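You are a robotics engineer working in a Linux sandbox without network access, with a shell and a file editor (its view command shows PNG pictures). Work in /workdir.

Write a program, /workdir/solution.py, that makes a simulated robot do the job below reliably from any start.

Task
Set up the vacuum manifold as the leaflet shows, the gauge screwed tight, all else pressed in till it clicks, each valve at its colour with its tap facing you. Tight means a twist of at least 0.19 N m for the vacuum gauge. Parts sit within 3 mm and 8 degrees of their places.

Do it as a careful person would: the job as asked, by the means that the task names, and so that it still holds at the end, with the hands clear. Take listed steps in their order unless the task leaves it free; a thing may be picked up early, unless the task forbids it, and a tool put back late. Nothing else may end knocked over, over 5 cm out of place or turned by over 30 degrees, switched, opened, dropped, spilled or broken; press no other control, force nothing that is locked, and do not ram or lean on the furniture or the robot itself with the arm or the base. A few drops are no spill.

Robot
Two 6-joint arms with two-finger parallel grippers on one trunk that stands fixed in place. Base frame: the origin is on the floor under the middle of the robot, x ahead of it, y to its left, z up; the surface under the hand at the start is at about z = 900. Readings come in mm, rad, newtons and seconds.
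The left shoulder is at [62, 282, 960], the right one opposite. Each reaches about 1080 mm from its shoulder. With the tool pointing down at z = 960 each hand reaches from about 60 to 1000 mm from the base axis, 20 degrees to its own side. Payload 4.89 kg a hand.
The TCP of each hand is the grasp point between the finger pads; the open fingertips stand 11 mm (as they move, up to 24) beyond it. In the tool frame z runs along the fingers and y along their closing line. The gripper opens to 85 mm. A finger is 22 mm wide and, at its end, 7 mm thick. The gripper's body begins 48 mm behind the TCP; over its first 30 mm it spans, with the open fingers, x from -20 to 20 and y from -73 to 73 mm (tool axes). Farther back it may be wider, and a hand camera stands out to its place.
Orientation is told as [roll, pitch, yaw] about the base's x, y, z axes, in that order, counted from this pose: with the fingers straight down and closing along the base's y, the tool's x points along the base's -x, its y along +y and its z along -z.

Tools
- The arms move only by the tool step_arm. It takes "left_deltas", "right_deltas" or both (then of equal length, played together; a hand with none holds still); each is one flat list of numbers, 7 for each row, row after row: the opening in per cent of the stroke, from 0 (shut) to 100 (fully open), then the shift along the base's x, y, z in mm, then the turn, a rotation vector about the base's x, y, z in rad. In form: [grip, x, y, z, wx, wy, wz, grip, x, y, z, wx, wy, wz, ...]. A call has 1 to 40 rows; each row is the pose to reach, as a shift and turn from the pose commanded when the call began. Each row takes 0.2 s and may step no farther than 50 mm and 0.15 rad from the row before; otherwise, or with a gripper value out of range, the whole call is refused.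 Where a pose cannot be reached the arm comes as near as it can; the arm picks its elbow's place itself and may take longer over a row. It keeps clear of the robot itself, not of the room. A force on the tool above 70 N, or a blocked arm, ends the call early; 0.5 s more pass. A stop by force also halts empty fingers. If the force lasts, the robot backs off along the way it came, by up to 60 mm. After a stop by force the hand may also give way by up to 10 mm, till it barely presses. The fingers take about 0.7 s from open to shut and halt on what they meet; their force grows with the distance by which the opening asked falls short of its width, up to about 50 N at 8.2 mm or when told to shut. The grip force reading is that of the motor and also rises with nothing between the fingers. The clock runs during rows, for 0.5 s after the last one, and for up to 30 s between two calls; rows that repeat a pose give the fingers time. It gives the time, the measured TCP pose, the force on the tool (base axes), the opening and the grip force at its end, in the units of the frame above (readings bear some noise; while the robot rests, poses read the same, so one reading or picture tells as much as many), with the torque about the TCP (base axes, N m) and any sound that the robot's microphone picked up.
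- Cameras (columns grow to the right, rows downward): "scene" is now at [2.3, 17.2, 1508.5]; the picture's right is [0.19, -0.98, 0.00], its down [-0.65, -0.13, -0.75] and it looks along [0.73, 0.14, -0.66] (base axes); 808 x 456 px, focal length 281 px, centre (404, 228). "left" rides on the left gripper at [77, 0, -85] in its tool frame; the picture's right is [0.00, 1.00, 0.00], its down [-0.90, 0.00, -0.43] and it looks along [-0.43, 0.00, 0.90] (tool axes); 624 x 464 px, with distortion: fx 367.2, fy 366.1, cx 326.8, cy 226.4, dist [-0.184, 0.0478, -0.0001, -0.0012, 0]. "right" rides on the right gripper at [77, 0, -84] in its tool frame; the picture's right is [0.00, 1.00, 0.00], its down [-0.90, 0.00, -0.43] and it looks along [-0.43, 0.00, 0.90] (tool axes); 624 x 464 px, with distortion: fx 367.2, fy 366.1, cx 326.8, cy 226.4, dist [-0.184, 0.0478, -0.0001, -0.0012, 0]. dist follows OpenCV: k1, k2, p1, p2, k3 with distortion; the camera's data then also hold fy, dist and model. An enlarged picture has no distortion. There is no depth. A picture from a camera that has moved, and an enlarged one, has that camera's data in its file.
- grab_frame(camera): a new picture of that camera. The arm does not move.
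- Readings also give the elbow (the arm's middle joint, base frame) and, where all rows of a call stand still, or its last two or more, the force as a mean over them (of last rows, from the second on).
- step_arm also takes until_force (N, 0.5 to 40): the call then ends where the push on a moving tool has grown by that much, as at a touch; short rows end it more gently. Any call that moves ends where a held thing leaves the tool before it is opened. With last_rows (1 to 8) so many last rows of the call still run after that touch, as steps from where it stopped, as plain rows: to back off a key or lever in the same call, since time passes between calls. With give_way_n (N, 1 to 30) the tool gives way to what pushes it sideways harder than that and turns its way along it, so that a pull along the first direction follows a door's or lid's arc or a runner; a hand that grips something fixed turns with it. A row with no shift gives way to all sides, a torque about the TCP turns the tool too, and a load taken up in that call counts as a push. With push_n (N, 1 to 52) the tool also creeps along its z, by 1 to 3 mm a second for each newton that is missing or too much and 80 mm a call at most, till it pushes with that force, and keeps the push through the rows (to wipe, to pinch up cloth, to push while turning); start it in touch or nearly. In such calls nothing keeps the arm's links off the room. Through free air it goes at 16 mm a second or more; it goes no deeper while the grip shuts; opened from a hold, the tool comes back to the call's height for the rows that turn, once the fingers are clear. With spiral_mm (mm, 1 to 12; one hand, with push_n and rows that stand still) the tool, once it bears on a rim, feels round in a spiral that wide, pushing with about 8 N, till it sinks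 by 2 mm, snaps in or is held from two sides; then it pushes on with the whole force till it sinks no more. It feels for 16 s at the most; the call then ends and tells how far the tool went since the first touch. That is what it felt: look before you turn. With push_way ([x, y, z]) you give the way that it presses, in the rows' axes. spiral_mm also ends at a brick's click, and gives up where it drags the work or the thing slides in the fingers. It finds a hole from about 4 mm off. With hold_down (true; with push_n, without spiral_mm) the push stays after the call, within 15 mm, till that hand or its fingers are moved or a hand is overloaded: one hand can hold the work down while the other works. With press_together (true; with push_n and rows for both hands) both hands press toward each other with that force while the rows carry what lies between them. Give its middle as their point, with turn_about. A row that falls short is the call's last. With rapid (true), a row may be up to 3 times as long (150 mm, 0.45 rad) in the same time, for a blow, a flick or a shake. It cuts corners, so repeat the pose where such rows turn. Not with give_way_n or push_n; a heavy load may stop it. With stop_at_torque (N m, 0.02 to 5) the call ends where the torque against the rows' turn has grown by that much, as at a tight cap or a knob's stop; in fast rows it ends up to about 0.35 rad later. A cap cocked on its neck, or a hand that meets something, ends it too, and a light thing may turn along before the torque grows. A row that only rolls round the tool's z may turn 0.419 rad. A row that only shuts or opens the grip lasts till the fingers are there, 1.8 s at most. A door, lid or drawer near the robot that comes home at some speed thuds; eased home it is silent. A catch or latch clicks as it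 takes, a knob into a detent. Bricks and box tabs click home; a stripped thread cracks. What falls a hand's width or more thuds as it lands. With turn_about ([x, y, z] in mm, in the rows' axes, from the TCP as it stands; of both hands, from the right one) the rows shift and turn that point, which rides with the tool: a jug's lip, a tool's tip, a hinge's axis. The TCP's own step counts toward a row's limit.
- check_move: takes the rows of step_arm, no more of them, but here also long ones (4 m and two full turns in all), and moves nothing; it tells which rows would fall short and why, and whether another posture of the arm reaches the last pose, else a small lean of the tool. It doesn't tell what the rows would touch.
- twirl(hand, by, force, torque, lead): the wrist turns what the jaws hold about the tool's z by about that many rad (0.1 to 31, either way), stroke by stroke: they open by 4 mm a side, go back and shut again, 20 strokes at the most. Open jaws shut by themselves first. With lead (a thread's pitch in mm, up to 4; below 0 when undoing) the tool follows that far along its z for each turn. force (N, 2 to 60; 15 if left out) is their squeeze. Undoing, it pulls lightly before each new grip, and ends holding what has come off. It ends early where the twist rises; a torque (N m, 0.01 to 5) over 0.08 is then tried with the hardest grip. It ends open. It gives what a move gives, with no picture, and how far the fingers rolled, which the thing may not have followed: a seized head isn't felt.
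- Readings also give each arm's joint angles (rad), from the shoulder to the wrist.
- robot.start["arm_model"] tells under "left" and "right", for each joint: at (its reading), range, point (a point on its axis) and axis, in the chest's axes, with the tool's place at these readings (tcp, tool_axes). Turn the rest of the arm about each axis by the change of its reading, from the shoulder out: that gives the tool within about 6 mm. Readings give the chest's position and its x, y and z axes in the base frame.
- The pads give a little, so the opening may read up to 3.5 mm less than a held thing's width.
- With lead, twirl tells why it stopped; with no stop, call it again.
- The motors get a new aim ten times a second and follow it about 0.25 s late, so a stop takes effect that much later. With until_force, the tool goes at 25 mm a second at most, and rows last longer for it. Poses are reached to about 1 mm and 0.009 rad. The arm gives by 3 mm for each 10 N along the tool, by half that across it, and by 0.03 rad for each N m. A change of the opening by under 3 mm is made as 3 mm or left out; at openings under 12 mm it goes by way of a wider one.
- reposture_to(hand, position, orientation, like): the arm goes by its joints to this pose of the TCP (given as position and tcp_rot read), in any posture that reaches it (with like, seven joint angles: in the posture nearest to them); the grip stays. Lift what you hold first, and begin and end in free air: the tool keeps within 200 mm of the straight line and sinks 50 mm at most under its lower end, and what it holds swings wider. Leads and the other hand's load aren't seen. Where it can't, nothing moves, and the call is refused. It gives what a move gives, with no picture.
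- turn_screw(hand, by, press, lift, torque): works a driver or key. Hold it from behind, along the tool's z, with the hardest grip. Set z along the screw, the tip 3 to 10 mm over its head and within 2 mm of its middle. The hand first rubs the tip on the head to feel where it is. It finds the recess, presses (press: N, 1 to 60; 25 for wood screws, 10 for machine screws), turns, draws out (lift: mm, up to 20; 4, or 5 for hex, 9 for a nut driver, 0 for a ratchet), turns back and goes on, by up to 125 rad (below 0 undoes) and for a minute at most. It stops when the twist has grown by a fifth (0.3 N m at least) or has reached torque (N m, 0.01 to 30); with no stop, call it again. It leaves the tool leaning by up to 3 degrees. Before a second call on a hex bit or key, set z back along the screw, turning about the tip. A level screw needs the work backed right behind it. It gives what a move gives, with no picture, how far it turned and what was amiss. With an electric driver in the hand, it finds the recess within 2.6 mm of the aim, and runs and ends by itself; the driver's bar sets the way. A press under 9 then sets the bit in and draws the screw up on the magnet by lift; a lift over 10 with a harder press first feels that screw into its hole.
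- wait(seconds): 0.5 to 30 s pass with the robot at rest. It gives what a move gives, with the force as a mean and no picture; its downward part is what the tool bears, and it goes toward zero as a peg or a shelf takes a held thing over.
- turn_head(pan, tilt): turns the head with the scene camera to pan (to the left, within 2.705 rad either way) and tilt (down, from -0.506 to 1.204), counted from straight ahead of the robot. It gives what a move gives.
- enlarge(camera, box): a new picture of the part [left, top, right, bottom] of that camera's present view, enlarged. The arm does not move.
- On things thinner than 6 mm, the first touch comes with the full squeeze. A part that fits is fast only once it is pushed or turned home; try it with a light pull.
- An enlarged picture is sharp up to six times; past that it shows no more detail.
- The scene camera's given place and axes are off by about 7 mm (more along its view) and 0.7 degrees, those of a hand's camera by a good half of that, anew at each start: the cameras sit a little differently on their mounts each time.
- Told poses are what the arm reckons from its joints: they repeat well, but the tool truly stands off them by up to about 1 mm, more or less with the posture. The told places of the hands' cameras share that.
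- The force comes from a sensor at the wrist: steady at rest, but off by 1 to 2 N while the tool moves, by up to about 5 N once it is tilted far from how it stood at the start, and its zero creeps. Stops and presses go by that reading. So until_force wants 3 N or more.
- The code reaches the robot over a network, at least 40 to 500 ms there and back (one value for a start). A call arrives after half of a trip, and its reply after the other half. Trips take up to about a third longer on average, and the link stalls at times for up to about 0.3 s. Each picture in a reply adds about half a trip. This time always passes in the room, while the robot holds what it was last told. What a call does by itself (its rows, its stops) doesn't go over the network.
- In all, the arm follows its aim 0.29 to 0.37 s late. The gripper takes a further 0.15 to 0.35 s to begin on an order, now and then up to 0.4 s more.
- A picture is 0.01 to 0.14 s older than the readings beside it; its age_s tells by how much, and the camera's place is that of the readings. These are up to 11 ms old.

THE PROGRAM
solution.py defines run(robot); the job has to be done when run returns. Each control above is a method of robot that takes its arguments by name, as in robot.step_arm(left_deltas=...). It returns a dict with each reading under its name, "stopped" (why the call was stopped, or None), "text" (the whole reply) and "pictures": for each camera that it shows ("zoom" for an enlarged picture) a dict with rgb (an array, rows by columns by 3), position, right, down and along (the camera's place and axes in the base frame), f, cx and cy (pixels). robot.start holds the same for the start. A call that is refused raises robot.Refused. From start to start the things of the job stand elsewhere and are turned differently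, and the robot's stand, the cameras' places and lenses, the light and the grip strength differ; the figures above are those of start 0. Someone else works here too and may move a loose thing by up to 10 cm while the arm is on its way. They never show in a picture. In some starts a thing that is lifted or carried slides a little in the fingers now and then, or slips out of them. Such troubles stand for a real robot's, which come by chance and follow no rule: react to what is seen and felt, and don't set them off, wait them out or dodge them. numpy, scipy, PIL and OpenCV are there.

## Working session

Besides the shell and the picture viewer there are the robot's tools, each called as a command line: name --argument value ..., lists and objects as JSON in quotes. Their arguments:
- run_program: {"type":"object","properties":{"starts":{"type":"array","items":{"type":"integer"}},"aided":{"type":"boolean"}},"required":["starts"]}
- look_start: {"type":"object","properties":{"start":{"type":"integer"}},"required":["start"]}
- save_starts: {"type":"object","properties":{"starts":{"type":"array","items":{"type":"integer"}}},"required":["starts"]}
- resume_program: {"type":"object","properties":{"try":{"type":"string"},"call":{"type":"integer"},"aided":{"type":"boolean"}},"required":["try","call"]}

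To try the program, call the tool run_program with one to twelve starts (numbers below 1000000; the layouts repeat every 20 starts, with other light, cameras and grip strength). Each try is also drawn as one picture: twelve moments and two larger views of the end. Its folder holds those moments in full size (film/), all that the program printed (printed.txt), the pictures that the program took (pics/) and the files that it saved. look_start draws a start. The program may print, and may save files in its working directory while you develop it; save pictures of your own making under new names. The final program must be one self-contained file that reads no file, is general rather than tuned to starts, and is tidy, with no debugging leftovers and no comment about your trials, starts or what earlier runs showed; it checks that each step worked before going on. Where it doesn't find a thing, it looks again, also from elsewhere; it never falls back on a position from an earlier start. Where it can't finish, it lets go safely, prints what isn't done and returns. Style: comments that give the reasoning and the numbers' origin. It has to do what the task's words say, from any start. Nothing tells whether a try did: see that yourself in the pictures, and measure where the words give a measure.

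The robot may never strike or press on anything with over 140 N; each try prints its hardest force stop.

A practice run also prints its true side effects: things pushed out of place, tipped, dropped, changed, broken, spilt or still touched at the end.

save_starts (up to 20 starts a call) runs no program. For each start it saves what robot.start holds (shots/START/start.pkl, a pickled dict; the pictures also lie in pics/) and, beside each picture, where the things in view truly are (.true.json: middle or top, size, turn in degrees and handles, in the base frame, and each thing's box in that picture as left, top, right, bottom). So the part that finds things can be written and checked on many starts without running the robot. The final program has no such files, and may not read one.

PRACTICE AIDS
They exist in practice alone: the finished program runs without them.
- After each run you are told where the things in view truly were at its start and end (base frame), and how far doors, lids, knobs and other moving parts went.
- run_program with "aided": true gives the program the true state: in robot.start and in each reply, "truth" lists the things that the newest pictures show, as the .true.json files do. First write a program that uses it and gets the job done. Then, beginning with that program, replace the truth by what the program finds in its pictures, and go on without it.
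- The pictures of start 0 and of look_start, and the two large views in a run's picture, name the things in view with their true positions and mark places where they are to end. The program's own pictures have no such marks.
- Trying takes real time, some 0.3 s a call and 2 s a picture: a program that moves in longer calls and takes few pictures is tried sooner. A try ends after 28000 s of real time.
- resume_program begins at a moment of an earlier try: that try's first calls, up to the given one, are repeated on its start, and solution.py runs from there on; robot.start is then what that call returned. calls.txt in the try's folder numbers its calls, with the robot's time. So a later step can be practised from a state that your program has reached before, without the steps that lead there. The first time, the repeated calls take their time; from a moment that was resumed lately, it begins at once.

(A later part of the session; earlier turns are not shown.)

View /workdir/v/a.png

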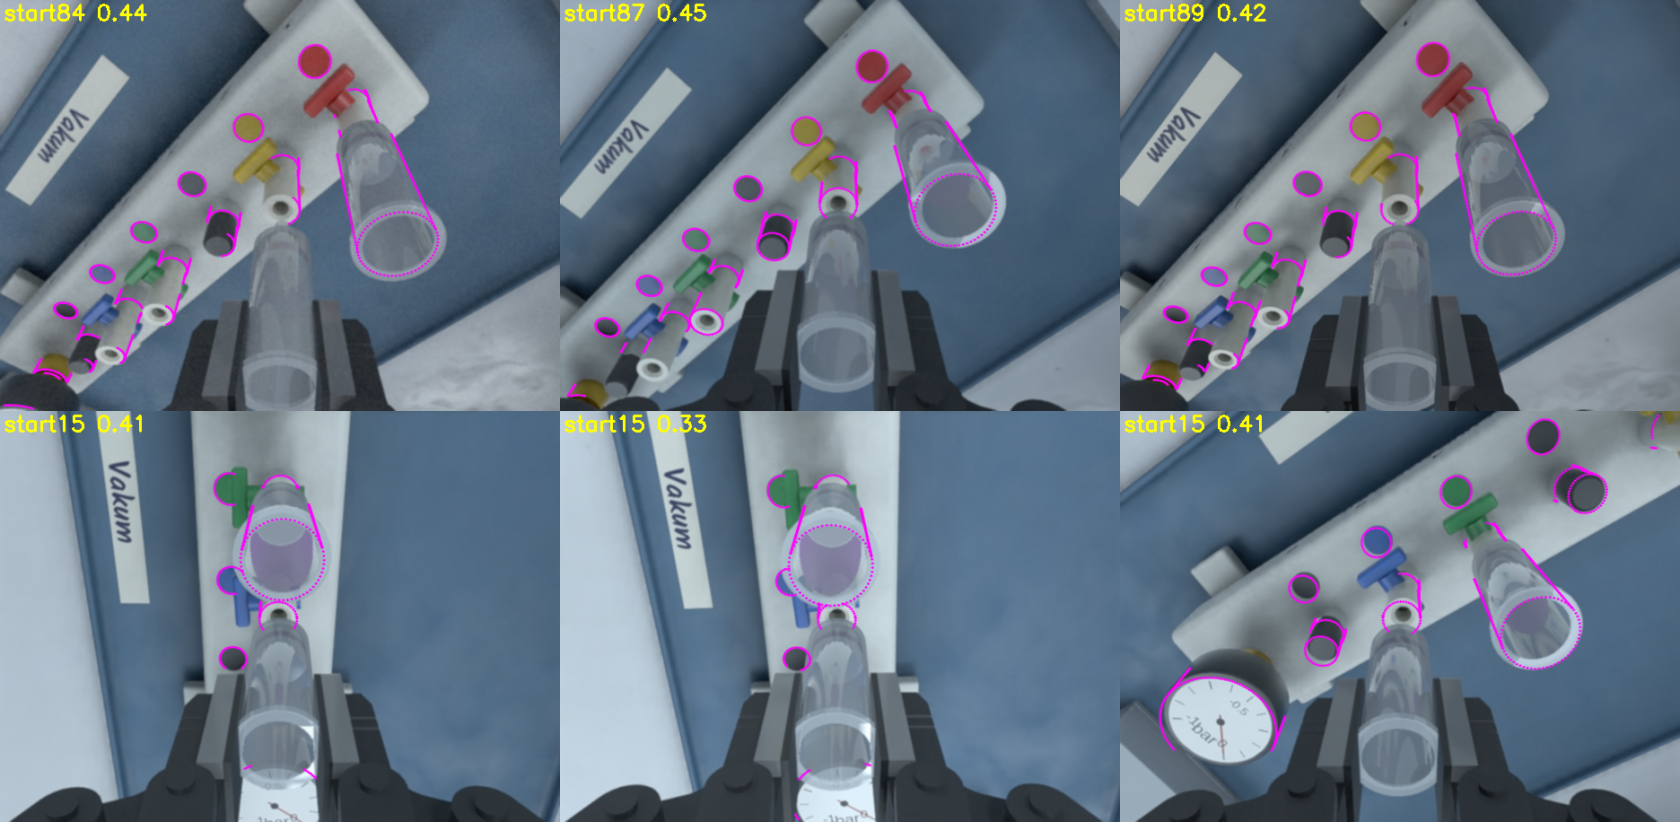

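```bash
cd /workdir && wc -l src/*.py
```

```text
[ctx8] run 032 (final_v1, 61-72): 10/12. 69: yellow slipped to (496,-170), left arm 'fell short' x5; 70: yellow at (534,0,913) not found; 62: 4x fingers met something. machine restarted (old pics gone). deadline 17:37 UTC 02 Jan
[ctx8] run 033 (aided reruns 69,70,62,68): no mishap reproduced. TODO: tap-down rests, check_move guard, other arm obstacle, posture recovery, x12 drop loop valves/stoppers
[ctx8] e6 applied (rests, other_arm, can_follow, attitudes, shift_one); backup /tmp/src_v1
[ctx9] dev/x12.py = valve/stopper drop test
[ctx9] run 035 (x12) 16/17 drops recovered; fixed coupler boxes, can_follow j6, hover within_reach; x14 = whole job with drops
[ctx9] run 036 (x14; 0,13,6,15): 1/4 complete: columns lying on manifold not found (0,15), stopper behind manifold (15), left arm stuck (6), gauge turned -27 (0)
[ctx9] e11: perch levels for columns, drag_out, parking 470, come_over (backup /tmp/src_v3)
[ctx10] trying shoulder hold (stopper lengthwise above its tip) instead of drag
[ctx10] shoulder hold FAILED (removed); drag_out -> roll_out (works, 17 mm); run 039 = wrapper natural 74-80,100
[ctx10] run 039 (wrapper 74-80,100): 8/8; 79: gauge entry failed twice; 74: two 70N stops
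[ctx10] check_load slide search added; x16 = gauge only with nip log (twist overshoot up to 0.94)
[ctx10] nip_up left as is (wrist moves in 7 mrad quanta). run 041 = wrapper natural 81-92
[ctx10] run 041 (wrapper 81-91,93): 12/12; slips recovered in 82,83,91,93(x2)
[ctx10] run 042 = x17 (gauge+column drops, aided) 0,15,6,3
    16 src/00_doc.py
   100 src/10_geom.py
   183 src/20_shapes.py
   175 src/25_things.py
   254 src/30_view.py
   252 src/40_arm.py
   258 src/50_bench.py
   153 src/60_plan.py
   311 src/70_scout.py
   467 src/80_job.py
  2169 total
```

```bash
cd /workdir && cat src/70_scout.py
```

```text
# ---------------------------------------------------------------------------
# Finding things, and finding them again.
# ---------------------------------------------------------------------------
SMALL_TURNS = np.radians(np.arange(-12, 13, 4))
SIDES = (0.0, -0.9, 0.9)  # yaws to look from, one after the other
# Four pictures cover the tray and the bench in front of it; these are their middles.
OUTLOOKS = ((40, 0, 0), (40, 330, 0), (-190, 0, 0), (40, -300, 0))


class Scout:
    """The two hands as eyes.  One works at a time, while the other waits aside."""

    def __init__(self, robot):
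        self.link, self.bench = Link(robot), Bench()
        self.left, self.right = Hand(self.link, "left"), Hand(self.link, "right")

    def park(self, hand):
        if self.bench.tray is None:
            hand.move(hand.parking)
        elif norm(hand.aim[:3, 3] - hand.parking[:3, 3]) > 5:
            travel(hand, hand.parking, self.bench)

    def go(self, hand, goal):
        self.park(self.right if hand is self.left else self.left)
        travel(hand, goal, self.bench)

    def face(self, hand, point, distance, yaw=0.0, lean=0.0):
        if not hand.part:
            hand.opening = STROKE  # open fingers hide the least
        self.go(hand, vantage(hand, self.bench, point, distance, yaw, lean))

    def look(self, hand, at=None, span=None):
        """A view that knows what stands in the way of loose parts."""
        view = hand.look(at, span)
        view.screens += self.bench.screens()
        return view

    def find_tray(self):
        """Search the head's picture for the tray, over all of the bench in reach."""
        picture = self.link.start["pictures"]["scene"]
        for pan in (0.0, 0.3, -0.3, None):
            camera = pose(axes_from(vec(*picture["along"]), vec(*picture["right"])), picture["position"])
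            view = View(picture, camera, bench_white(picture["rgb"]))
            score, tray = find_level(view, TRAY, level(750, 0, BENCH_HEIGHT + TRAY_FLOOR), (250, 280),
                                     SMALL_TURNS, 8)
            # This camera is coarse, and the arms hide some of the rim.
            if score > 0.3:
                self.bench.tray = level(*tray[:3, 3], heading(tray[:3, 0]))
                return
            if pan is not None:
                self.park(self.left)
                self.park(self.right)
                self.link.call("turn_head", pan=pan, tilt=0.7)
                picture = self.link.call("grab_frame", camera="scene")["pictures"]["scene"]
        raise Trouble("the tray wasn't found")

    def locate(self, hand, name, shapes, near, reach, span, height_mm=0.5):
        """Find a fixture near a pose on the tray: first in a whole picture, then in an
        enlarged one.  Gives its pose and both views."""
        for yaw in SIDES:
            self.face(hand, near[:3, 3], 360, yaw)
            wide = hand.look()
            wide.white = hand.white = bench_white(wide.rgb)
            _, place = find_level(wide, shapes, near, reach, SMALL_TURNS, 3, height_mm)
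            close = hand.look(place[:3, 3], span)
            score, place = refine(close, shapes, place, on_surface(3, 0.02, height_mm), 2.5, gap=1.5)
            if score > GOOD_FIT:
                return place, wide, close
        raise Trouble(f"the {name} wasn't found")

    def find_manifold(self, hand):
        bench = self.bench
        bench.manifold, _, far = self.locate(hand, "manifold", bench.assembly(),
                                             up(bench.tray, MANIFOLD_HEIGHT), (120, 150), 360, 4.0)
        return far

    def set_up(self, hand):
        """Calibrate a hand's camera; the manifold's height gives the tray's."""
        bench = self.bench
        for _ in range(3):
            self.park(hand)
            hand.see_pads()
            far = self.find_manifold(hand)
            self.face(hand, apply(bench.manifold, (0, -25, 0)), CLOSE)
            score, manifold = hand.calibrate([far, hand.look()], bench.manifold)
            if score > GOOD_FIT:
                bench.manifold, bench.tray[2, 3] = manifold, manifold[2, 3] - MANIFOLD_HEIGHT
                return
        raise Trouble(f"the {hand.side} camera couldn't be calibrated")

    def fit_tray(self, view):
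        score, tray = find_level(view, TRAY, self.bench.tray, (45, 45), np.radians((-3, 0, 3)), 2.5, 0.1)
        if score > GOOD_FIT:
            self.bench.tray = tray

    def find_rack(self):
        """The rack stands in the right half of the tray, with the gauge and the columns."""
        bench = self.bench
        rack, wide, close = self.locate(self.right, "rack", RACK, bench.tray @ shift(0, -280, 0),
                                        (120, 150), 230)
        self.fit_tray(wide)
        bench.loose = [(part, T) for part, T in bench.loose if not bench.in_rack(part, T)]
        bench.rack = rack
        close.screens.append((rack, RACK))
        bench.loose += [(part, T) for part in RACKED_AT for score, T in find_racked(close, part, rack)
                        if score > part.least]
        for hole in COLUMN_HOLES:
            if all(norm((rack @ hole - T)[:2, 3]) > 12 for _, T in bench.racked()):
                score, place = find_wedged(close, rack @ hole)
                if score > COLUMN.least:
                    bench.note(COLUMN, place)

    def find_leaflet(self):
        """It stands beyond the tray's left end, where the left forearm may meet it."""
        bench = self.bench
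        near = bench.tray @ shift(0, 480, -TRAY_FLOOR)
        for yaw in (0.7, 1.1):
            self.face(self.left, apply(near, (80, 80, 100)), 560, yaw, 0.45)
            score, place = find_level(self.left.look(), LEAFLET, near, (240, 100),
                                      np.radians(np.arange(-10, 31, 2.5)), 5)
            if score > 0.3:
                bench.leaflet = place
                return

    def find_holder(self):
        """The holder lies in the left half of the tray, with most loose parts about it."""
        bench = self.bench
        bench.holder, wide, _ = self.locate(self.left, "holder", HOLDER, bench.tray @ shift(0, 280, 0),
                                            (120, 150), 230)
        self.fit_tray(wide)
        wide.screens += bench.screens()
        self.survey(self.left, wide)

    def unplaced(self, part):
        """How many parts of this kind are neither fitted nor held."""
        placed = [p for p, _ in self.bench.fitted.values()] + [self.left.part, self.right.part]
        return KIT[part] - placed.count(part)

    def wanted(self, sought):
        """The kinds of parts to look out for.  The gauge and the columns are hard to tell
        from other things, and are only looked for by name."""
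        return [part for part in KIT if self.unplaced(part) and (part is sought or part not in RACKED_AT)]

    def survey(self, hand, wide, sought=None):
        """Enlarge each patch of a telling colour that no known part accounts for.  Gives
        the doubtful finds of the sought part, best first."""
        bench, enlarged, doubts = self.bench, [], []
        for part in self.wanted(sought):
            for pixel in bench.sightings(wide, part):
                point = wide.at_height(pixel, bench.floor + 12)
                if not bench.known(wide, part, pixel) and all(norm(point - p) > 15 for p in enlarged):
                    doubts += self.inspect(hand, point, part)
                    enlarged.append(point)
        return [place for _, place, part in sorted(doubts, key=lambda entry: -entry[0]) if part is sought]

    def inspect(self, hand, point, sought):
        """Bring up to date what is known of the parts in a close-up about a point.  Gives
        (agreement, pose, part) of the finds that are too faint to go by."""
        bench = self.bench
        view = self.look(hand, point, 160 if sought in RACKED_AT else 120)
        kinds = self.wanted(sought)
        expected = [(part, T) for part, T in bench.loose if part in kinds and bench.plausible(view, part, T)]
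        found = [(*bench.settle(view, part, T), part) for part, T in expected]
        for part, T in expected:
            bench.forget(part, T)
        for score, place, part in found:
            if score > part.sure:
                bench.note(part, place)
        found += [(*bench.spot(view, part, pixel), part) for part in kinds
                  for pixel in bench.sightings(view, part) if not bench.known(view, part, pixel)]
        doubts = []
        for score, place, part in sorted(found, key=lambda entry: entry[0]):
            if score > 0.6 * part.least:
                if bench.believes(view, part, place, score):
                    bench.note(part, place)
                else:
                    doubts.append((score, place, part))
        return doubts

    def nearer(self, point):
        return self.left if apply(inv(self.bench.tray), point)[1] > -20 else self.right

    def hunt(self, part, count, outlooks, yaws=(0.0,)):
        """Look over the bench till so many loose parts of this kind are known.  In dim
        light a part and a shadow look alike from afar, so the camera goes close."""
        bench = self.bench
        for yaw, outlook in itertools.product(yaws, apply(bench.tray, outlooks)):
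            doubts = []
            if len(bench.places(part)) < count:
                with contextlib.suppress(Trouble):  # there are other places to look from
                    hand = self.nearer(outlook)
                    self.face(hand, outlook, 330, yaw)
                    doubts = self.survey(hand, self.look(hand), part)
            for point in map(part.middle, doubts[:2]):
                if len(bench.places(part)) < count:
                    with contextlib.suppress(Trouble):
                        self.face(self.nearer(point), point, CLOSE, yaw)
                        self.inspect(self.nearer(point), point, part)

    def seek(self, part):
        """The places of the loose parts of this kind.  If none is known, look all over the
        bench, then from other sides, for what hides behind the holder or the manifold."""
        if part in RACKED_AT and not self.bench.places(part):
            self.find_rack()
        self.hunt(part, 1, OUTLOOKS, (0.0, -1.4, 1.4))
        if not self.bench.places(part):
            raise Trouble(f"no {part.name} was found")
        return self.bench.places(part)

    def find_again(self, hand, part, place):
        """Look at a loose part from close by; it may have been moved."""
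        bench = self.bench
        if bench.in_rack(part, place) or bench.on_manifold(place):
            view = self.look(hand, apply(place, (0, 0, part.length)), 110)
            score, found = fit_standing(view, part, place)
            bench.forget(part, place)
            if score > part.least:
                bench.note(part, found)
        else:
            self.inspect(hand, part.middle(place), part)
        for found in bench.places(part):
            if norm(part.middle(found) - part.middle(place)) < 25:
                return found
        bench.phantoms.append((part, place))
        raise Trouble(f"the {part.name} isn't where it was")

    def look_after(self, hand, part, place):
        """See how a part has come to lie that was left about here."""
        self.bench.note(part, place)
        self.face(hand, part.middle(place), CLOSE, heading(-hand.aim[:3, 0]))
        self.inspect(hand, part.middle(place), part)

    def check_manifold(self, hand, point):
        """Fit the manifold afresh in this hand's own view, from close by: the errors of
        the arm and the camera then drop out between the held part and its port."""
        bench = self.bench
        view = hand.look(point, 190)
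        view.screens += [(bench.manifold @ T, part.shapes) for part, T in bench.fitted.values()]
        if hand.part:
            view.screens.append((hand.tool @ hand.grasp, hand.part.shapes))
        score, found = refine(view, bench.assembly(), bench.manifold, on_surface(2, 0.003, 0.7), 2.5, gap=0.7)
        if score < GOOD_FIT:
            raise Trouble("the manifold isn't where it was")
        bench.manifold = found

    def check_width(self, hand):
        if hand.empty:
            part, hand.part = hand.part, None
            raise Trouble(f"the {part.name} slipped from the {hand.side} hand")

    def check_load(self, hand):
        """Fit the held part in the hand's own view: it shifts as the fingers shut, and
        it may slide later.  Whatever it does, its axis stays midway between the pads."""
        self.check_width(hand)
        part, tool = hand.part, hand.tool
        guess = tool @ hand.grasp
        view = hand.look(part.middle(guess), part.length + 50)

        def refit(start):
            return refine(view, part.shapes, start, vec(2, 2, 2, 0.05, 0.05, 0.05), 3, gap=0.6,
                          belief=lambda T: apply(inv(tool) @ T, (0 * Z, 30 * Z))[:, 1] / 0.3)

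        # After a slide of over 2 mm a fit would take one rim for the next, so slides and swings
        # between the pads are searched as well.  They have to be plainly better.
        score, found = refit(guess)
        pivot = tool @ shift(0, 0, fingertips(hand.width) - 5)
        swings = [pivot @ turn(swing * Y) @ inv(pivot) @ guess for swing in np.linspace(-0.24, 0.24, 5)]
        ranked = search(view, part.shapes, swings, grid((6, 0, 6), 0.8) @ tool[:3, :3].T, 0.8)
        slid = best_of(refit(T) for _, T in ranked[:2])
        if slid[0] > score + 0.05:
            score, found = slid
        if score < 0.35:  # lower than GOOD_FIT, as the pads hide the clearest edges
            raise Trouble(f"the {part.name} doesn't sit as it should in the {hand.side} hand")
        # One picture tells the distance only to about 1.5 mm.  The grasp told it to
        # about 0.6 mm, unless the part has plainly moved since.
        sight = unit(part.middle(found) - view.camera[:3, 3])
        moved = part.middle(found) - part.middle(guess)
        doubt = 0.6 + norm(np.cross(moved, sight))
        hand.grasp = inv(tool) @ shift(-sight * (moved @ sight) * 1.5 ** 2 / (1.5 ** 2 + doubt ** 2)) @ found

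    def watch_seat(self, hand, part, seat, sides):
        """For each of these sides (None is where the hand is), the pose of a part that stands
        on a seat, or None.  The hole fixes it sideways, so one picture tells height and turn."""
        bench = self.bench
        for side in sides:
            try:
                if side is not None:
                    self.face(hand, part.middle(bench.manifold @ seat), CLOSE, side)
                self.check_manifold(hand, apply(bench.manifold, seat[:3, 3]))
            except Trouble:
                continue
            home = bench.manifold @ seat
            view = hand.look(part.middle(home), part.length + 60)
            poses = [home @ turn(yaw * Z) for yaw in (YAWS if part in VALVES.values() else [0])]
            guesses = [T for _, T in search(view, part.shapes, poses, np.outer(np.arange(TIP + 1), Z), 1)]
            slack = vec(0.3, 0.3, 2, 0.01, 0.01, 0.1)
            score, found = best_of(refine(view, part.shapes, T, slack, 2.5, gap=0.7)
                                   for T in [home] + guesses[:1])
            yield found if score > part.least else None

    def sits_wrong(self, hand, part, seat):
        """Whether pictures show a fitted part standing proud or turned; one good view clears
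        it.  A part that is home reads up to 3 mm high, a valve that isn't about 7 mm."""
        wrong = False
        for found in self.watch_seat(hand, part, seat, (None, *SIDES)):
            if found is not None:
                error = inv(self.bench.manifold @ seat) @ found
                wrong = error[2, 3] > 3.5 or part in VALVES.values() and abs(heading(error[:3, 0])) > 0.11
                if not wrong:
                    break
        return wrong
```

```bash
cd /workdir && cat src/80_job.py
```

```text
# ---------------------------------------------------------------------------
# The job.
# ---------------------------------------------------------------------------
ATTEMPTS = 9
TIGHT = 0.25  # N m: a third more than the job asks for, which covers the sensor's error
TOP_LEANS = np.radians((0, -10, 10, -20, 20, -30, 30, -38, 38, -45, 45))


def pinches(part, place):
    """Grasps of a lying part by its lower end alone, with the camera on the side of its
    top: they leave the top free for the other hand."""
    return [g for g in grasps(place, [part.pinch]) if g.tool[:3, 0] @ place[:3, 2] > 0.99]


def from_above(part, line, lean=0.0):
    """The tool's pose, in a part's frame, for a grasp round its top that closes along a line."""
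    z = rot(lean * line) @ -Z
    point = (part.length - part.bite / 2) * Z
    return pose(axes_from(z, np.cross(line, z)), point - z * (fingertips(part.width) - part.bite / 2))


def attitudes(hand):
    """Poses of the tool, best first, from which the held part falls on its side as it is let
    go: its axis near level, and a valve rolled past the 35 degrees at which it would sit down
    on its tap."""
    def cost(tilt):
        tap, _, top = (hand.aim @ turn(tilt) @ hand.grasp)[2, :3]
        on_tap = hand.part in VALVES.values() and tap < -0.72 * math.sqrt(max(1 - top * top, 0.1))
        return norm(tilt) + 6 * max(abs(top) - 0.4, 0) + 2 * on_tap

    tilts = [vec(x, y, 0) for x in (0, 0.85, -0.85) for y in (0, 0.5, -0.5, 0.9, -0.9, 1.2, -1.2)]
    return [hand.aim @ turn(tilt) for tilt in sorted(tilts, key=cost)]


class Job(Scout):
    def come_over(self, hand, part, place, ways):
        """Bring the hand over the best of the grasps that `ways` gives for a loose part's pose,
        till a look from there bears that choice out, or three have been taken.  Gives the pose
        and the grasp."""
        for looks in range(4):
            if looks:
                place = self.find_again(hand, part, place)
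            grasp = best_grasp(hand, self.bench, part, place, ways(place))
            if not grasp:
                raise Trouble(f"the {hand.side} hand can't get at the {part.name}")
            hover, hand.opening = within_reach(hand, back(grasp.tool, HOVER)), grasp.opening
            change = inv(hand.aim) @ hover
            if looks and norm(change[:3, 3]) < 25 and norm(rotvec(change[:3, :3])) < 0.3:
                break
            with self.bench.trying(hand, grasp.tool):
                self.go(hand, hover)
        return place, grasp

    def take(self, hand, part, place, ways, leeway=3.0):
        place, grasp = self.come_over(hand, part, place, ways)
        with self.bench.trying(hand, grasp.tool):
            self.close_in(hand, part, grasp, leeway)
        self.bench.forget(part, place)
        hand.part, hand.grasp = part, inv(hand.tool) @ place

    def close_in(self, hand, part, grasp, leeway):
        """Feel the last way to a grasp, and shut.  A width within `leeway` of the planned one
        shows that the part hasn't turned."""
        start = within_reach(hand, back(grasp.tool, HOVER - 10))
        hand.move(start, stride=10)
        hand.approach(back(grasp.tool, 14))
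        if hand.feel(grasp.tool):
            if norm(hand.aim[:3, 3] - grasp.tool[:3, 3]) > 2.5:
                hand.back_off(back(grasp.tool, 18), start)
                raise Trouble(f"the fingers met something beside the {part.name}")
            hand.move(back(hand.aim, 1))
        # Taken lengthwise or askew, a part may shoot out of a hard grip like a pip.
        hand.clasp(grasp.width if grasp.width > part.width else 0)
        if hand.empty or abs(hand.width - grasp.width) > leeway:
            self.let_go(hand, grasp.opening - hand.width)
            raise Trouble(f"the fingers didn't shut on the {part.name} as they should")

    def take_top(self, part, place, seat):
        """Grasp a standing part round its top; gives the hand, or None if neither can.
        At the far ports a wrist has to lean back toward its shoulder, so the part is taken
        with the least lean that will do at its seat, if possible with 6 mm of reach to spare
        for the grasp's errors.  The gauge, to be twirled, allows no lean."""
        hands = (self.right, self.left) if part in RACKED_AT else (self.left, self.right)
        for hand, spare, lean in itertools.product(hands, (6, 0), [0.0] if part is GAUGE else TOP_LEANS):
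            tools = [from_above(part, line, lean) for line in FLATS]
            if part in VALVES.values():
                tools = [T for T in tools if self.facing(hand, part, inv(T), seat, spare) is not None]
            elif self.facing(hand, part, inv(tools[0]), seat, spare) is None:
                continue

            def ways(T):
                return [Grasp(0, T @ tool, part.width) for tool in tools]

            if best_grasp(hand, self.bench, part, place, ways(place)):
                self.take(hand, part, place, ways)
                return hand
        return None

    def lift(self, hand):
        hand.move(up(hand.aim, 20), within_reach(hand, up(hand.aim, 60)), stride=10)
        self.check_width(hand)
        return hand

    def let_go(self, hand, by=9):
        hand.grip(hand.width + by)
        hand.part = None
        self.draw_back(hand)

    def draw_back(self, hand):
        """Along the fingers till they are clear of the deepest hold, and then on as far as
        a stretched arm can."""
        hand.move(back(hand.aim, COLUMN.bite + 5), within_reach(hand, back(hand.aim, HOVER)), stride=15)

    def lay_down(self, hand):
        """Lay the held part on the free bench in front of the tray, midway between the
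        arms, on its side and turned so that the right wrist can pinch it."""
        bench, part = self.bench, hand.part
        table, things = bench.floor - TRAY_FLOOR, bench.obstacles(ground=False)
        points = np.r_[finger_points(hand.width, hand.width + 9), apply(hand.grasp, part.hull)]
        spots = sorted((vec(apply(bench.tray, (-225, 0, 0))[0], y, 0) for y in (0, 80, -80)),
                       key=lambda spot: len(bench.failed_near(hand, spot)))
        for attitude, spot, yaw in itertools.product(attitudes(hand), spots,
                                                     (0, 0.8, -0.8, 1.6, -1.6, 2.4, -2.4)):
            tool = turn(yaw * Z) @ attitude
            tool = shift((spot - part.middle(tool @ hand.grasp)) * (1, 1, 0)) @ tool
            tool = up(tool, table - apply(tool, points)[:, 2].min())
            place = tool @ hand.grasp
            # The part may roll a little as it is let go.
            next_tools = [upright(place[:3, 3], heading(-place[:3, 2]) + roll) for roll in (-0.3, 0, 0.3)]
            if (hand.chain.reaches(tool) and all(map(self.right.chain.reaches, next_tools))
                    and clearance(things, apply(tool, points)).min() > 20
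                    and arm_clears(hand, tool, things + bench.ground())):
                with bench.trying(hand, tool):
                    self.go(hand, up(tool, 25))
                hand.feel(up(tool, 1.5))  # just clear: a push from the bench could unseat it
                self.let_go(hand)
                return self.look_after(hand, part, place)
        raise Trouble(f"there is no free place for the {part.name}")

    def hand_over(self):
        """The right hand holds a part by its lower end; the left takes it round its top.
        Both lean by 45 degrees, so that the wrists and cameras stay apart."""
        giver, taker, part = self.right, self.left, self.right.part
        meeting = vec(apply(self.bench.tray, (-130, 0, 0))[0], 0, self.bench.floor + 170)
        self.go(giver, pose(axes_from(vec(0, 1, -1), vec(0, 1, 1)), meeting))
        self.check_load(giver)
        place = giver.tool @ giver.grasp
        line = unit(place[:3, :3].T @ giver.tool[:3, 1] * (1, 1, 0))
        if part in VALVES.values():
            line = max(FLATS, key=lambda flat: flat @ line)
        tool = place @ from_above(part, line)
        taker.opening = part.width + 12
        travel(taker, back(tool, 110), self.bench)
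        taker.move(back(tool, 25), stride=20)
        if taker.feel(tool):
            taker.back_off(back(tool, HOVER))
            raise Trouble(f"the left hand met the {part.name} too early")
        taker.grip(0)
        if abs(taker.width - part.width) > 2.5:
            self.let_go(taker, part.width + 12 - taker.width)
            raise Trouble(f"the left hand missed the {part.name}")
        taker.part, taker.grasp = part, inv(taker.tool) @ giver.tool @ giver.grasp
        self.let_go(giver, 22)

    def fetch(self, part, seat):
        """Get a part into a hand, held round its top, and give that hand.  A lying part is
        pinched and handed over; if it is hemmed in, it is first moved to the free bench."""
        bench = self.bench
        for moves in range(4):
            places = self.seek(part)[::-1 if moves else 1]  # after a move, that one first
            # The gauge and the columns are also taken by their tops where they stand askew.
            for place in places:
                stands = place[2, 2] > (0.5 if part in RACKED_AT else 0.8)
                hand = stands and self.take_top(part, place, seat)
                if hand:
                    return self.lift(hand)
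            for place in places:
                pinch = best_grasp(self.right, bench, part, place, pinches(part, place))
                if pinch and pinch.cost < (2.5 if moves else 1.1):
                    self.take(self.right, part, place, lambda T: pinches(part, T))
                    self.lift(self.right)
                    self.hand_over()
                    return self.left
            self.shift_one(part, places)
        raise Trouble(f"the {part.name} doesn't come to lie so that it can be pinched")

    def easiest(self, part, places, ways):
        """(hand, place) for the best of these grasps, or None.  The left hand has the edge,
        as most loose parts lie on its side."""
        options = []
        for (hand, handicap), place in itertools.product(((self.left, 0), (self.right, 0.4)), places):
            grasp = best_grasp(hand, self.bench, part, place, ways(place))
            if grasp and grasp.cost < 5:  # a dearer one all but grazes something
                options.append((-grasp.cost - handicap, (hand, place)))
        return best_of(options)[1]

    def shift_one(self, part, places):
        """Move the part that is easiest to get at to the free bench, or else roll it out."""
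        def holds(place):
            return grasps(place, part.holds)

        choice = self.easiest(part, places, holds)
        if not choice:
            return self.roll_out(part, places)
        hand, place = choice
        self.take(hand, part, place, holds, leeway=np.inf)
        self.lay_down(self.lift(hand))

    def roll_out(self, part, places):
        """Where the fingers can't get round a part, their shut tips press on it and roll it
        toward the side with more room.  It goes half as far as they do."""
        bench, hold = self.bench, part.holds[0]

        def touches(place):
            """Best with the tips' long side across the part, which is the way it rolls."""
            local = place[:3, :3].T
            top = hold.point + local @ ((hold.width / 2 + 1) * Z)
            return grasps(place, [Hold(top, local @ line, 0, 1 - abs(line @ place[:3, 2]), depths=(0,))
                                  for line in FLATS[:6]])

        choice = self.easiest(part, places, touches)
        if not choice:
            raise Trouble(f"neither hand can get at the {part.name}")
        hand = choice[0]
        place, touch = self.come_over(hand, part, choice[1], touches)
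        others = bench.obstacles(without=(part, place), ground=False)
        points = np.r_[apply(place, part.hull), apply(touch.tool, finger_points(0, touch.opening))]
        way = max((mm * unit(np.cross(place[:3, 2], Z)) for mm in (30, -30)),
                  key=lambda way: sum(clearance(others, points + t * way).min() for t in (0.1, 0.3, 1)))
        with bench.trying(hand, touch.tool):
            hand.grip(0)
            hand.approach(back(touch.tool, 10))
            if hand.feel(back(touch.tool, -6), stride=1):
                hand.move(up(hand.aim, -2), stride=1)  # about 4 N
                hand.feel(shift(way) @ hand.aim, 10.0)
            self.draw_back(hand)
        bench.forget(part, place)
        self.look_after(hand, part, shift(way / 2) @ place)

    def facing(self, hand, part, grasp, seat, spare=0):
        """The seat (manifold frame), turned as the part is to sit on it, or None if the
        hand can't get there.  A valve's tap faces the robot; the other parts are round,
        and go in whichever way leaves the fingers room."""
        bench, options = self.bench, []
        obstacles, points = bench.obstacles(), finger_points(part.width, part.width + 9)
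        for yaw in [0.0] if part in VALVES.values() else YAWS:
            tool = bench.manifold @ seat @ turn(yaw * Z) @ inv(grasp)
            room = clearance(obstacles, apply(tool, points)).min()
            farther = shift(spare * hand.chain.outward(tool[:3, 3])) @ tool
            if room > 1.5 and all(map(hand.chain.reaches, (tool, farther, up(farther, TIP + 10)))):
                options.append((min(room, 6) - angle(tool[:3, 0], hand.aim[:3, 0]), seat @ turn(yaw * Z)))
        return best_of(options)[1]

    def line_up(self, hand, seat):
        """Hold the part over its seat, and look at both.  Gives the tool's pose with the
        part home."""
        bench = self.bench
        self.check_width(hand)
        seat = self.facing(hand, hand.part, hand.grasp, seat)
        if seat is None:
            raise Trouble(f"the {hand.side} hand can't bring the {hand.part.name} to its place")
        self.go(hand, up(bench.manifold @ seat @ inv(hand.grasp), TIP + 10))
        self.check_load(hand)
        self.check_manifold(hand, apply(bench.manifold, seat[:3, 3]))
        return bench.manifold @ seat @ inv(hand.grasp)

    def enter(self, hand, home, went_in):
        """Feel the tip into its hole.  The chamfer takes it from about 1.5 mm off; else
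        it is tried round about, first along the line of sight, where the doubt is most."""
        sight = heading((home @ hand.grasp)[:3, 3] - (home @ hand.mount)[:3, 3])
        rings = [(0, 0)] + [(1.5, a) for a in (180, 0, 90, 270)] + [(2.8, a) for a in range(0, 360, 60)]
        self.link.clicked = False
        for radius, degrees in rings:
            goal = shift(rot((sight + math.radians(degrees)) * Z) @ (radius * X)) @ home
            hand.move(up(goal, TIP + 3), stride=4)
            hand.feel(up(goal, -3), 6.0, 1.5)
            if went_in(hand, goal):
                return
            hand.move(up(goal, TIP + 3), stride=4)
            self.check_width(hand)
        raise Trouble(f"the {hand.part.name} didn't go into its hole")

    def press_home(self, hand, home):
        """Press till it clicks, and tell whether the tip is in its hole.  The arm gives way
        like a spring, about 1.8 N for each mm, so each step adds some 6 N; a push fit takes
        45 N at most.  Under half of that a tight tip sinks by over 2 mm, one on the rim by
        under 1 mm.  The click may come a little short of home, so a light push is made firm
        after it.  A tool that gets past home is sliding along the part."""
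        start, rest = hand.aim, hand.read("wrist_force")[2]
        for depth in np.arange(3.5, 45, 3.5):
            push, height = hand.read("wrist_force")[2] - rest, hand.tool[2, 3]
            on_rim = height > max(start[2, 3] - 1.5, home[2, 3] + TIP / 2)
            if push > (18 if self.link.clicked else 22 if on_rim else 50) or height < home[2, 3] - 3:
                break
            if hand.play([up(start, 1.75 - depth), up(start, -depth)])["stopped"]:
                break
        hand.move(up(hand.aim, hand.tool[2, 3] - hand.aim[2, 3]), stride=5)
        return self.link.clicked or not on_rim

    def snap_in(self, hand, home):
        """Without a click the part has jammed, or has slid in the fingers.  A light pull
        tells whether it can be taken out, or has to be left standing for a fresh grasp."""
        part = hand.part
        self.enter(hand, home, self.press_home)
        if self.link.clicked:
            return self.let_go(hand)
        pressed = hand.aim
        if hand.feel(up(home, TIP + 3), stride=0.5):
            hand.move(pressed)
            self.let_go(hand)
        raise Trouble(f"the {part.name} sank without a click")

    def screw_tight(self, hand):
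        """The thread has a pitch of 1 mm and runs freely for about three turns."""
        # If the gauge has slid in the fingers, they first move back onto its axis.
        middle = apply(hand.tool @ hand.grasp, (0, 0, GAUGE.length - GAUGE.bite / 2))
        centred = shift(middle - (GAUGE.length - GAUGE.bite / 2) * Z) @ from_above(
            GAUGE, unit(hand.tool[:3, 1] * (1, 1, 0)))
        if norm((centred - hand.tool)[:2, 3]) > 1.5 or angle(hand.tool[:3, 2], -Z) > 0.035:
            hand.grip(hand.width + 9)
            hand.move(centred, stride=3)
        for _ in range(6):
            reply = self.link.call("twirl", hand=hand.side, by=2 * math.pi, force=20, torque=TIGHT, lead=1.0)
            hand.aim, hand.opening, hand.part = hand.tool, hand.width, None
            if "twist" in (reply["stopped"] or "") and self.nip_up(hand) > TIGHT:
                return self.draw_back(hand)
        raise Trouble("the gauge didn't come tight")

    def nip_up(self, hand):
        """Turn the gauge through the last 0.12 rad, in which its seal drags with 0.33 N m,
        up to its stop.  There each step adds some 0.15 N m.  Gives the most twist read."""
        start, opening, rest, twist = hand.aim, hand.opening, hand.read("torque")[2], 0.0
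        hand.grip(0)
        for roll in np.arange(0.006, 0.18, 0.006):
            reply = hand.play([start @ turn(roll * Z)] * 2)
            twist = max(twist, hand.read("torque")[2] - rest)
            if twist > 0.44 or reply["stopped"]:
                break
        hand.grip(opening)
        return twist

    def fit_part(self, part, seat):
        """Bring a part to its seat and fasten it there.  Gives the hand that did it."""
        hand = next((hand for hand in (self.left, self.right) if hand.part is part), None)
        hand = hand or self.fetch(part, seat)
        home = self.line_up(hand, seat)
        if part is GAUGE:
            # Its thread meets the boss's 4 mm above home; the rim is at 9 mm.
            self.enter(hand, home, lambda hand, goal: hand.aim[2, 3] - goal[2, 3] < 6.5)
            self.screw_tight(hand)
        else:
            self.snap_in(hand, home)
        return hand

    def finish(self, part, seat, place):
        """Fasten a part that stands on its seat already.  It isn't lifted, as it may hold
        fast and take the manifold along; for the same reason it needn't click again."""
        self.bench.note(part, place)
        hand = self.take_top(part, place, seat)
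        if not hand:
            raise Trouble(f"neither hand can get at the {part.name} on its seat")
        if part is GAUGE:
            self.screw_tight(hand)
            return hand
        place = hand.aim @ hand.grasp
        error = inv(place) @ self.bench.manifold @ seat
        if part in VALVES.values():
            hand.move(place @ turn(heading(error[:3, 0]) * Z) @ inv(hand.grasp))
        self.link.clicked = False
        self.press_home(hand, hand.aim)
        self.let_go(hand)
        return hand

    def get_ready(self, attempt):
        if attempt:
            self.feel_hands()
        self.find_tray()
        self.set_up(self.right)
        self.find_rack()
        self.set_up(self.left)
        self.find_leaflet()
        self.find_holder()

    def feel_hands(self):
        """After a mishap: where the hands are, and whether they still hold anything."""
        for hand in (self.left, self.right):
            hand.aim = hand.tool
            if hand.part:
                hand.grip(0 if hand.empty else hand.opening)
                if hand.empty:
                    hand.part = None

    def recover(self, part, seat, keep):
        """Look at everything afresh, as things may have been moved or dropped, and lay down
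        what the hands hold; with `keep`, a part that is held round its top stays in the hand.
        Gives the part's pose if it stands on its seat."""
        bench = self.bench
        self.feel_hands()
        lowest = min(self.left.aim, self.right.aim, key=lambda T: T[2, 3])  # the one that was at work
        self.find_manifold(self.right if self.left.part else self.left)
        if not (self.left.part or self.right.part):
            hand = self.right if part in RACKED_AT else self.left
            standing = next(self.watch_seat(hand, part, seat, SIDES), None)
            if standing is not None:
                return standing
        self.find_rack()
        self.find_holder()
        self.hunt(part, self.unplaced(part), [apply(inv(bench.tray), lowest[:3, 3]) * (1, 1, 0), *OUTLOOKS])
        for hand in (self.left, self.right):
            if hand.part and not (keep and hand.grasp[2, 2] < -0.6):
                self.lay_down(hand)
        return None

    def do_step(self, name, part, seat, attempt):
        standing = self.recover(part, seat, keep=attempt % 2) if attempt else None
        hand = self.fit_part(part, seat) if standing is None else self.finish(part, seat, standing)
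        self.bench.fitted[name] = part, seat
        if self.sits_wrong(hand, part, seat):
            if standing is None:
                del self.bench.fitted[name]
                raise Trouble("it doesn't sit as it should")
            print(f"Not done: {name} still sits wrong, and more force would only do harm.")

    def clear_hands(self):
        """Lay down whatever is still held, and take both hands away."""
        self.feel_hands()
        for hand in (self.left, self.right):
            if hand.part:
                with contextlib.suppress(Trouble):
                    self.lay_down(hand)
        for hand in (self.left, self.right):
            with contextlib.suppress(Trouble):
                self.park(hand)


def steps():
    """(name, part, seat) in the leaflet's order.  The columns go on from the far port,
    so that the leaning hand is always over valves that are still bare."""
    ports = list(enumerate(zip(PORT_COLOURS, PORTS), 1))
    yield "the gauge", GAUGE, shift(BOSS)
    yield from ((f"the stopper in port {n}", STOPPER, shift(p)) for n, (c, p) in ports if c == "black")
    yield from ((f"the valve in port {n}", VALVES[c], shift(p) @ turn(math.pi * Z))
                for n, (c, p) in ports if c != "black")
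    yield from ((f"the column on valve {n}", COLUMN, up(shift(p), VALVES[c].length))
                for n, (c, p) in ports if c != "black")


def persist(name, action, *arguments):
    """Repeat an action, which is told the attempt's number, till it goes through."""
    for attempt in range(ATTEMPTS):
        try:
            return action(*arguments, attempt)
        except Trouble as trouble:
            print(f"With {name}: {trouble}.")
    raise Trouble(f"{name} went wrong {ATTEMPTS} times")


def run(robot):
    job = Job(robot)
    try:
        persist("the first look round", job.get_ready)
        for name, part, seat in steps():
            persist(name, job.do_step, name, part, seat)
    except Trouble as trouble:
        missing = [name for name, _, _ in steps() if name not in job.bench.fitted]
        print(f"Stopped, as {trouble}.  Not done: {', '.join(missing)}.")
    job.clear_hands()
```

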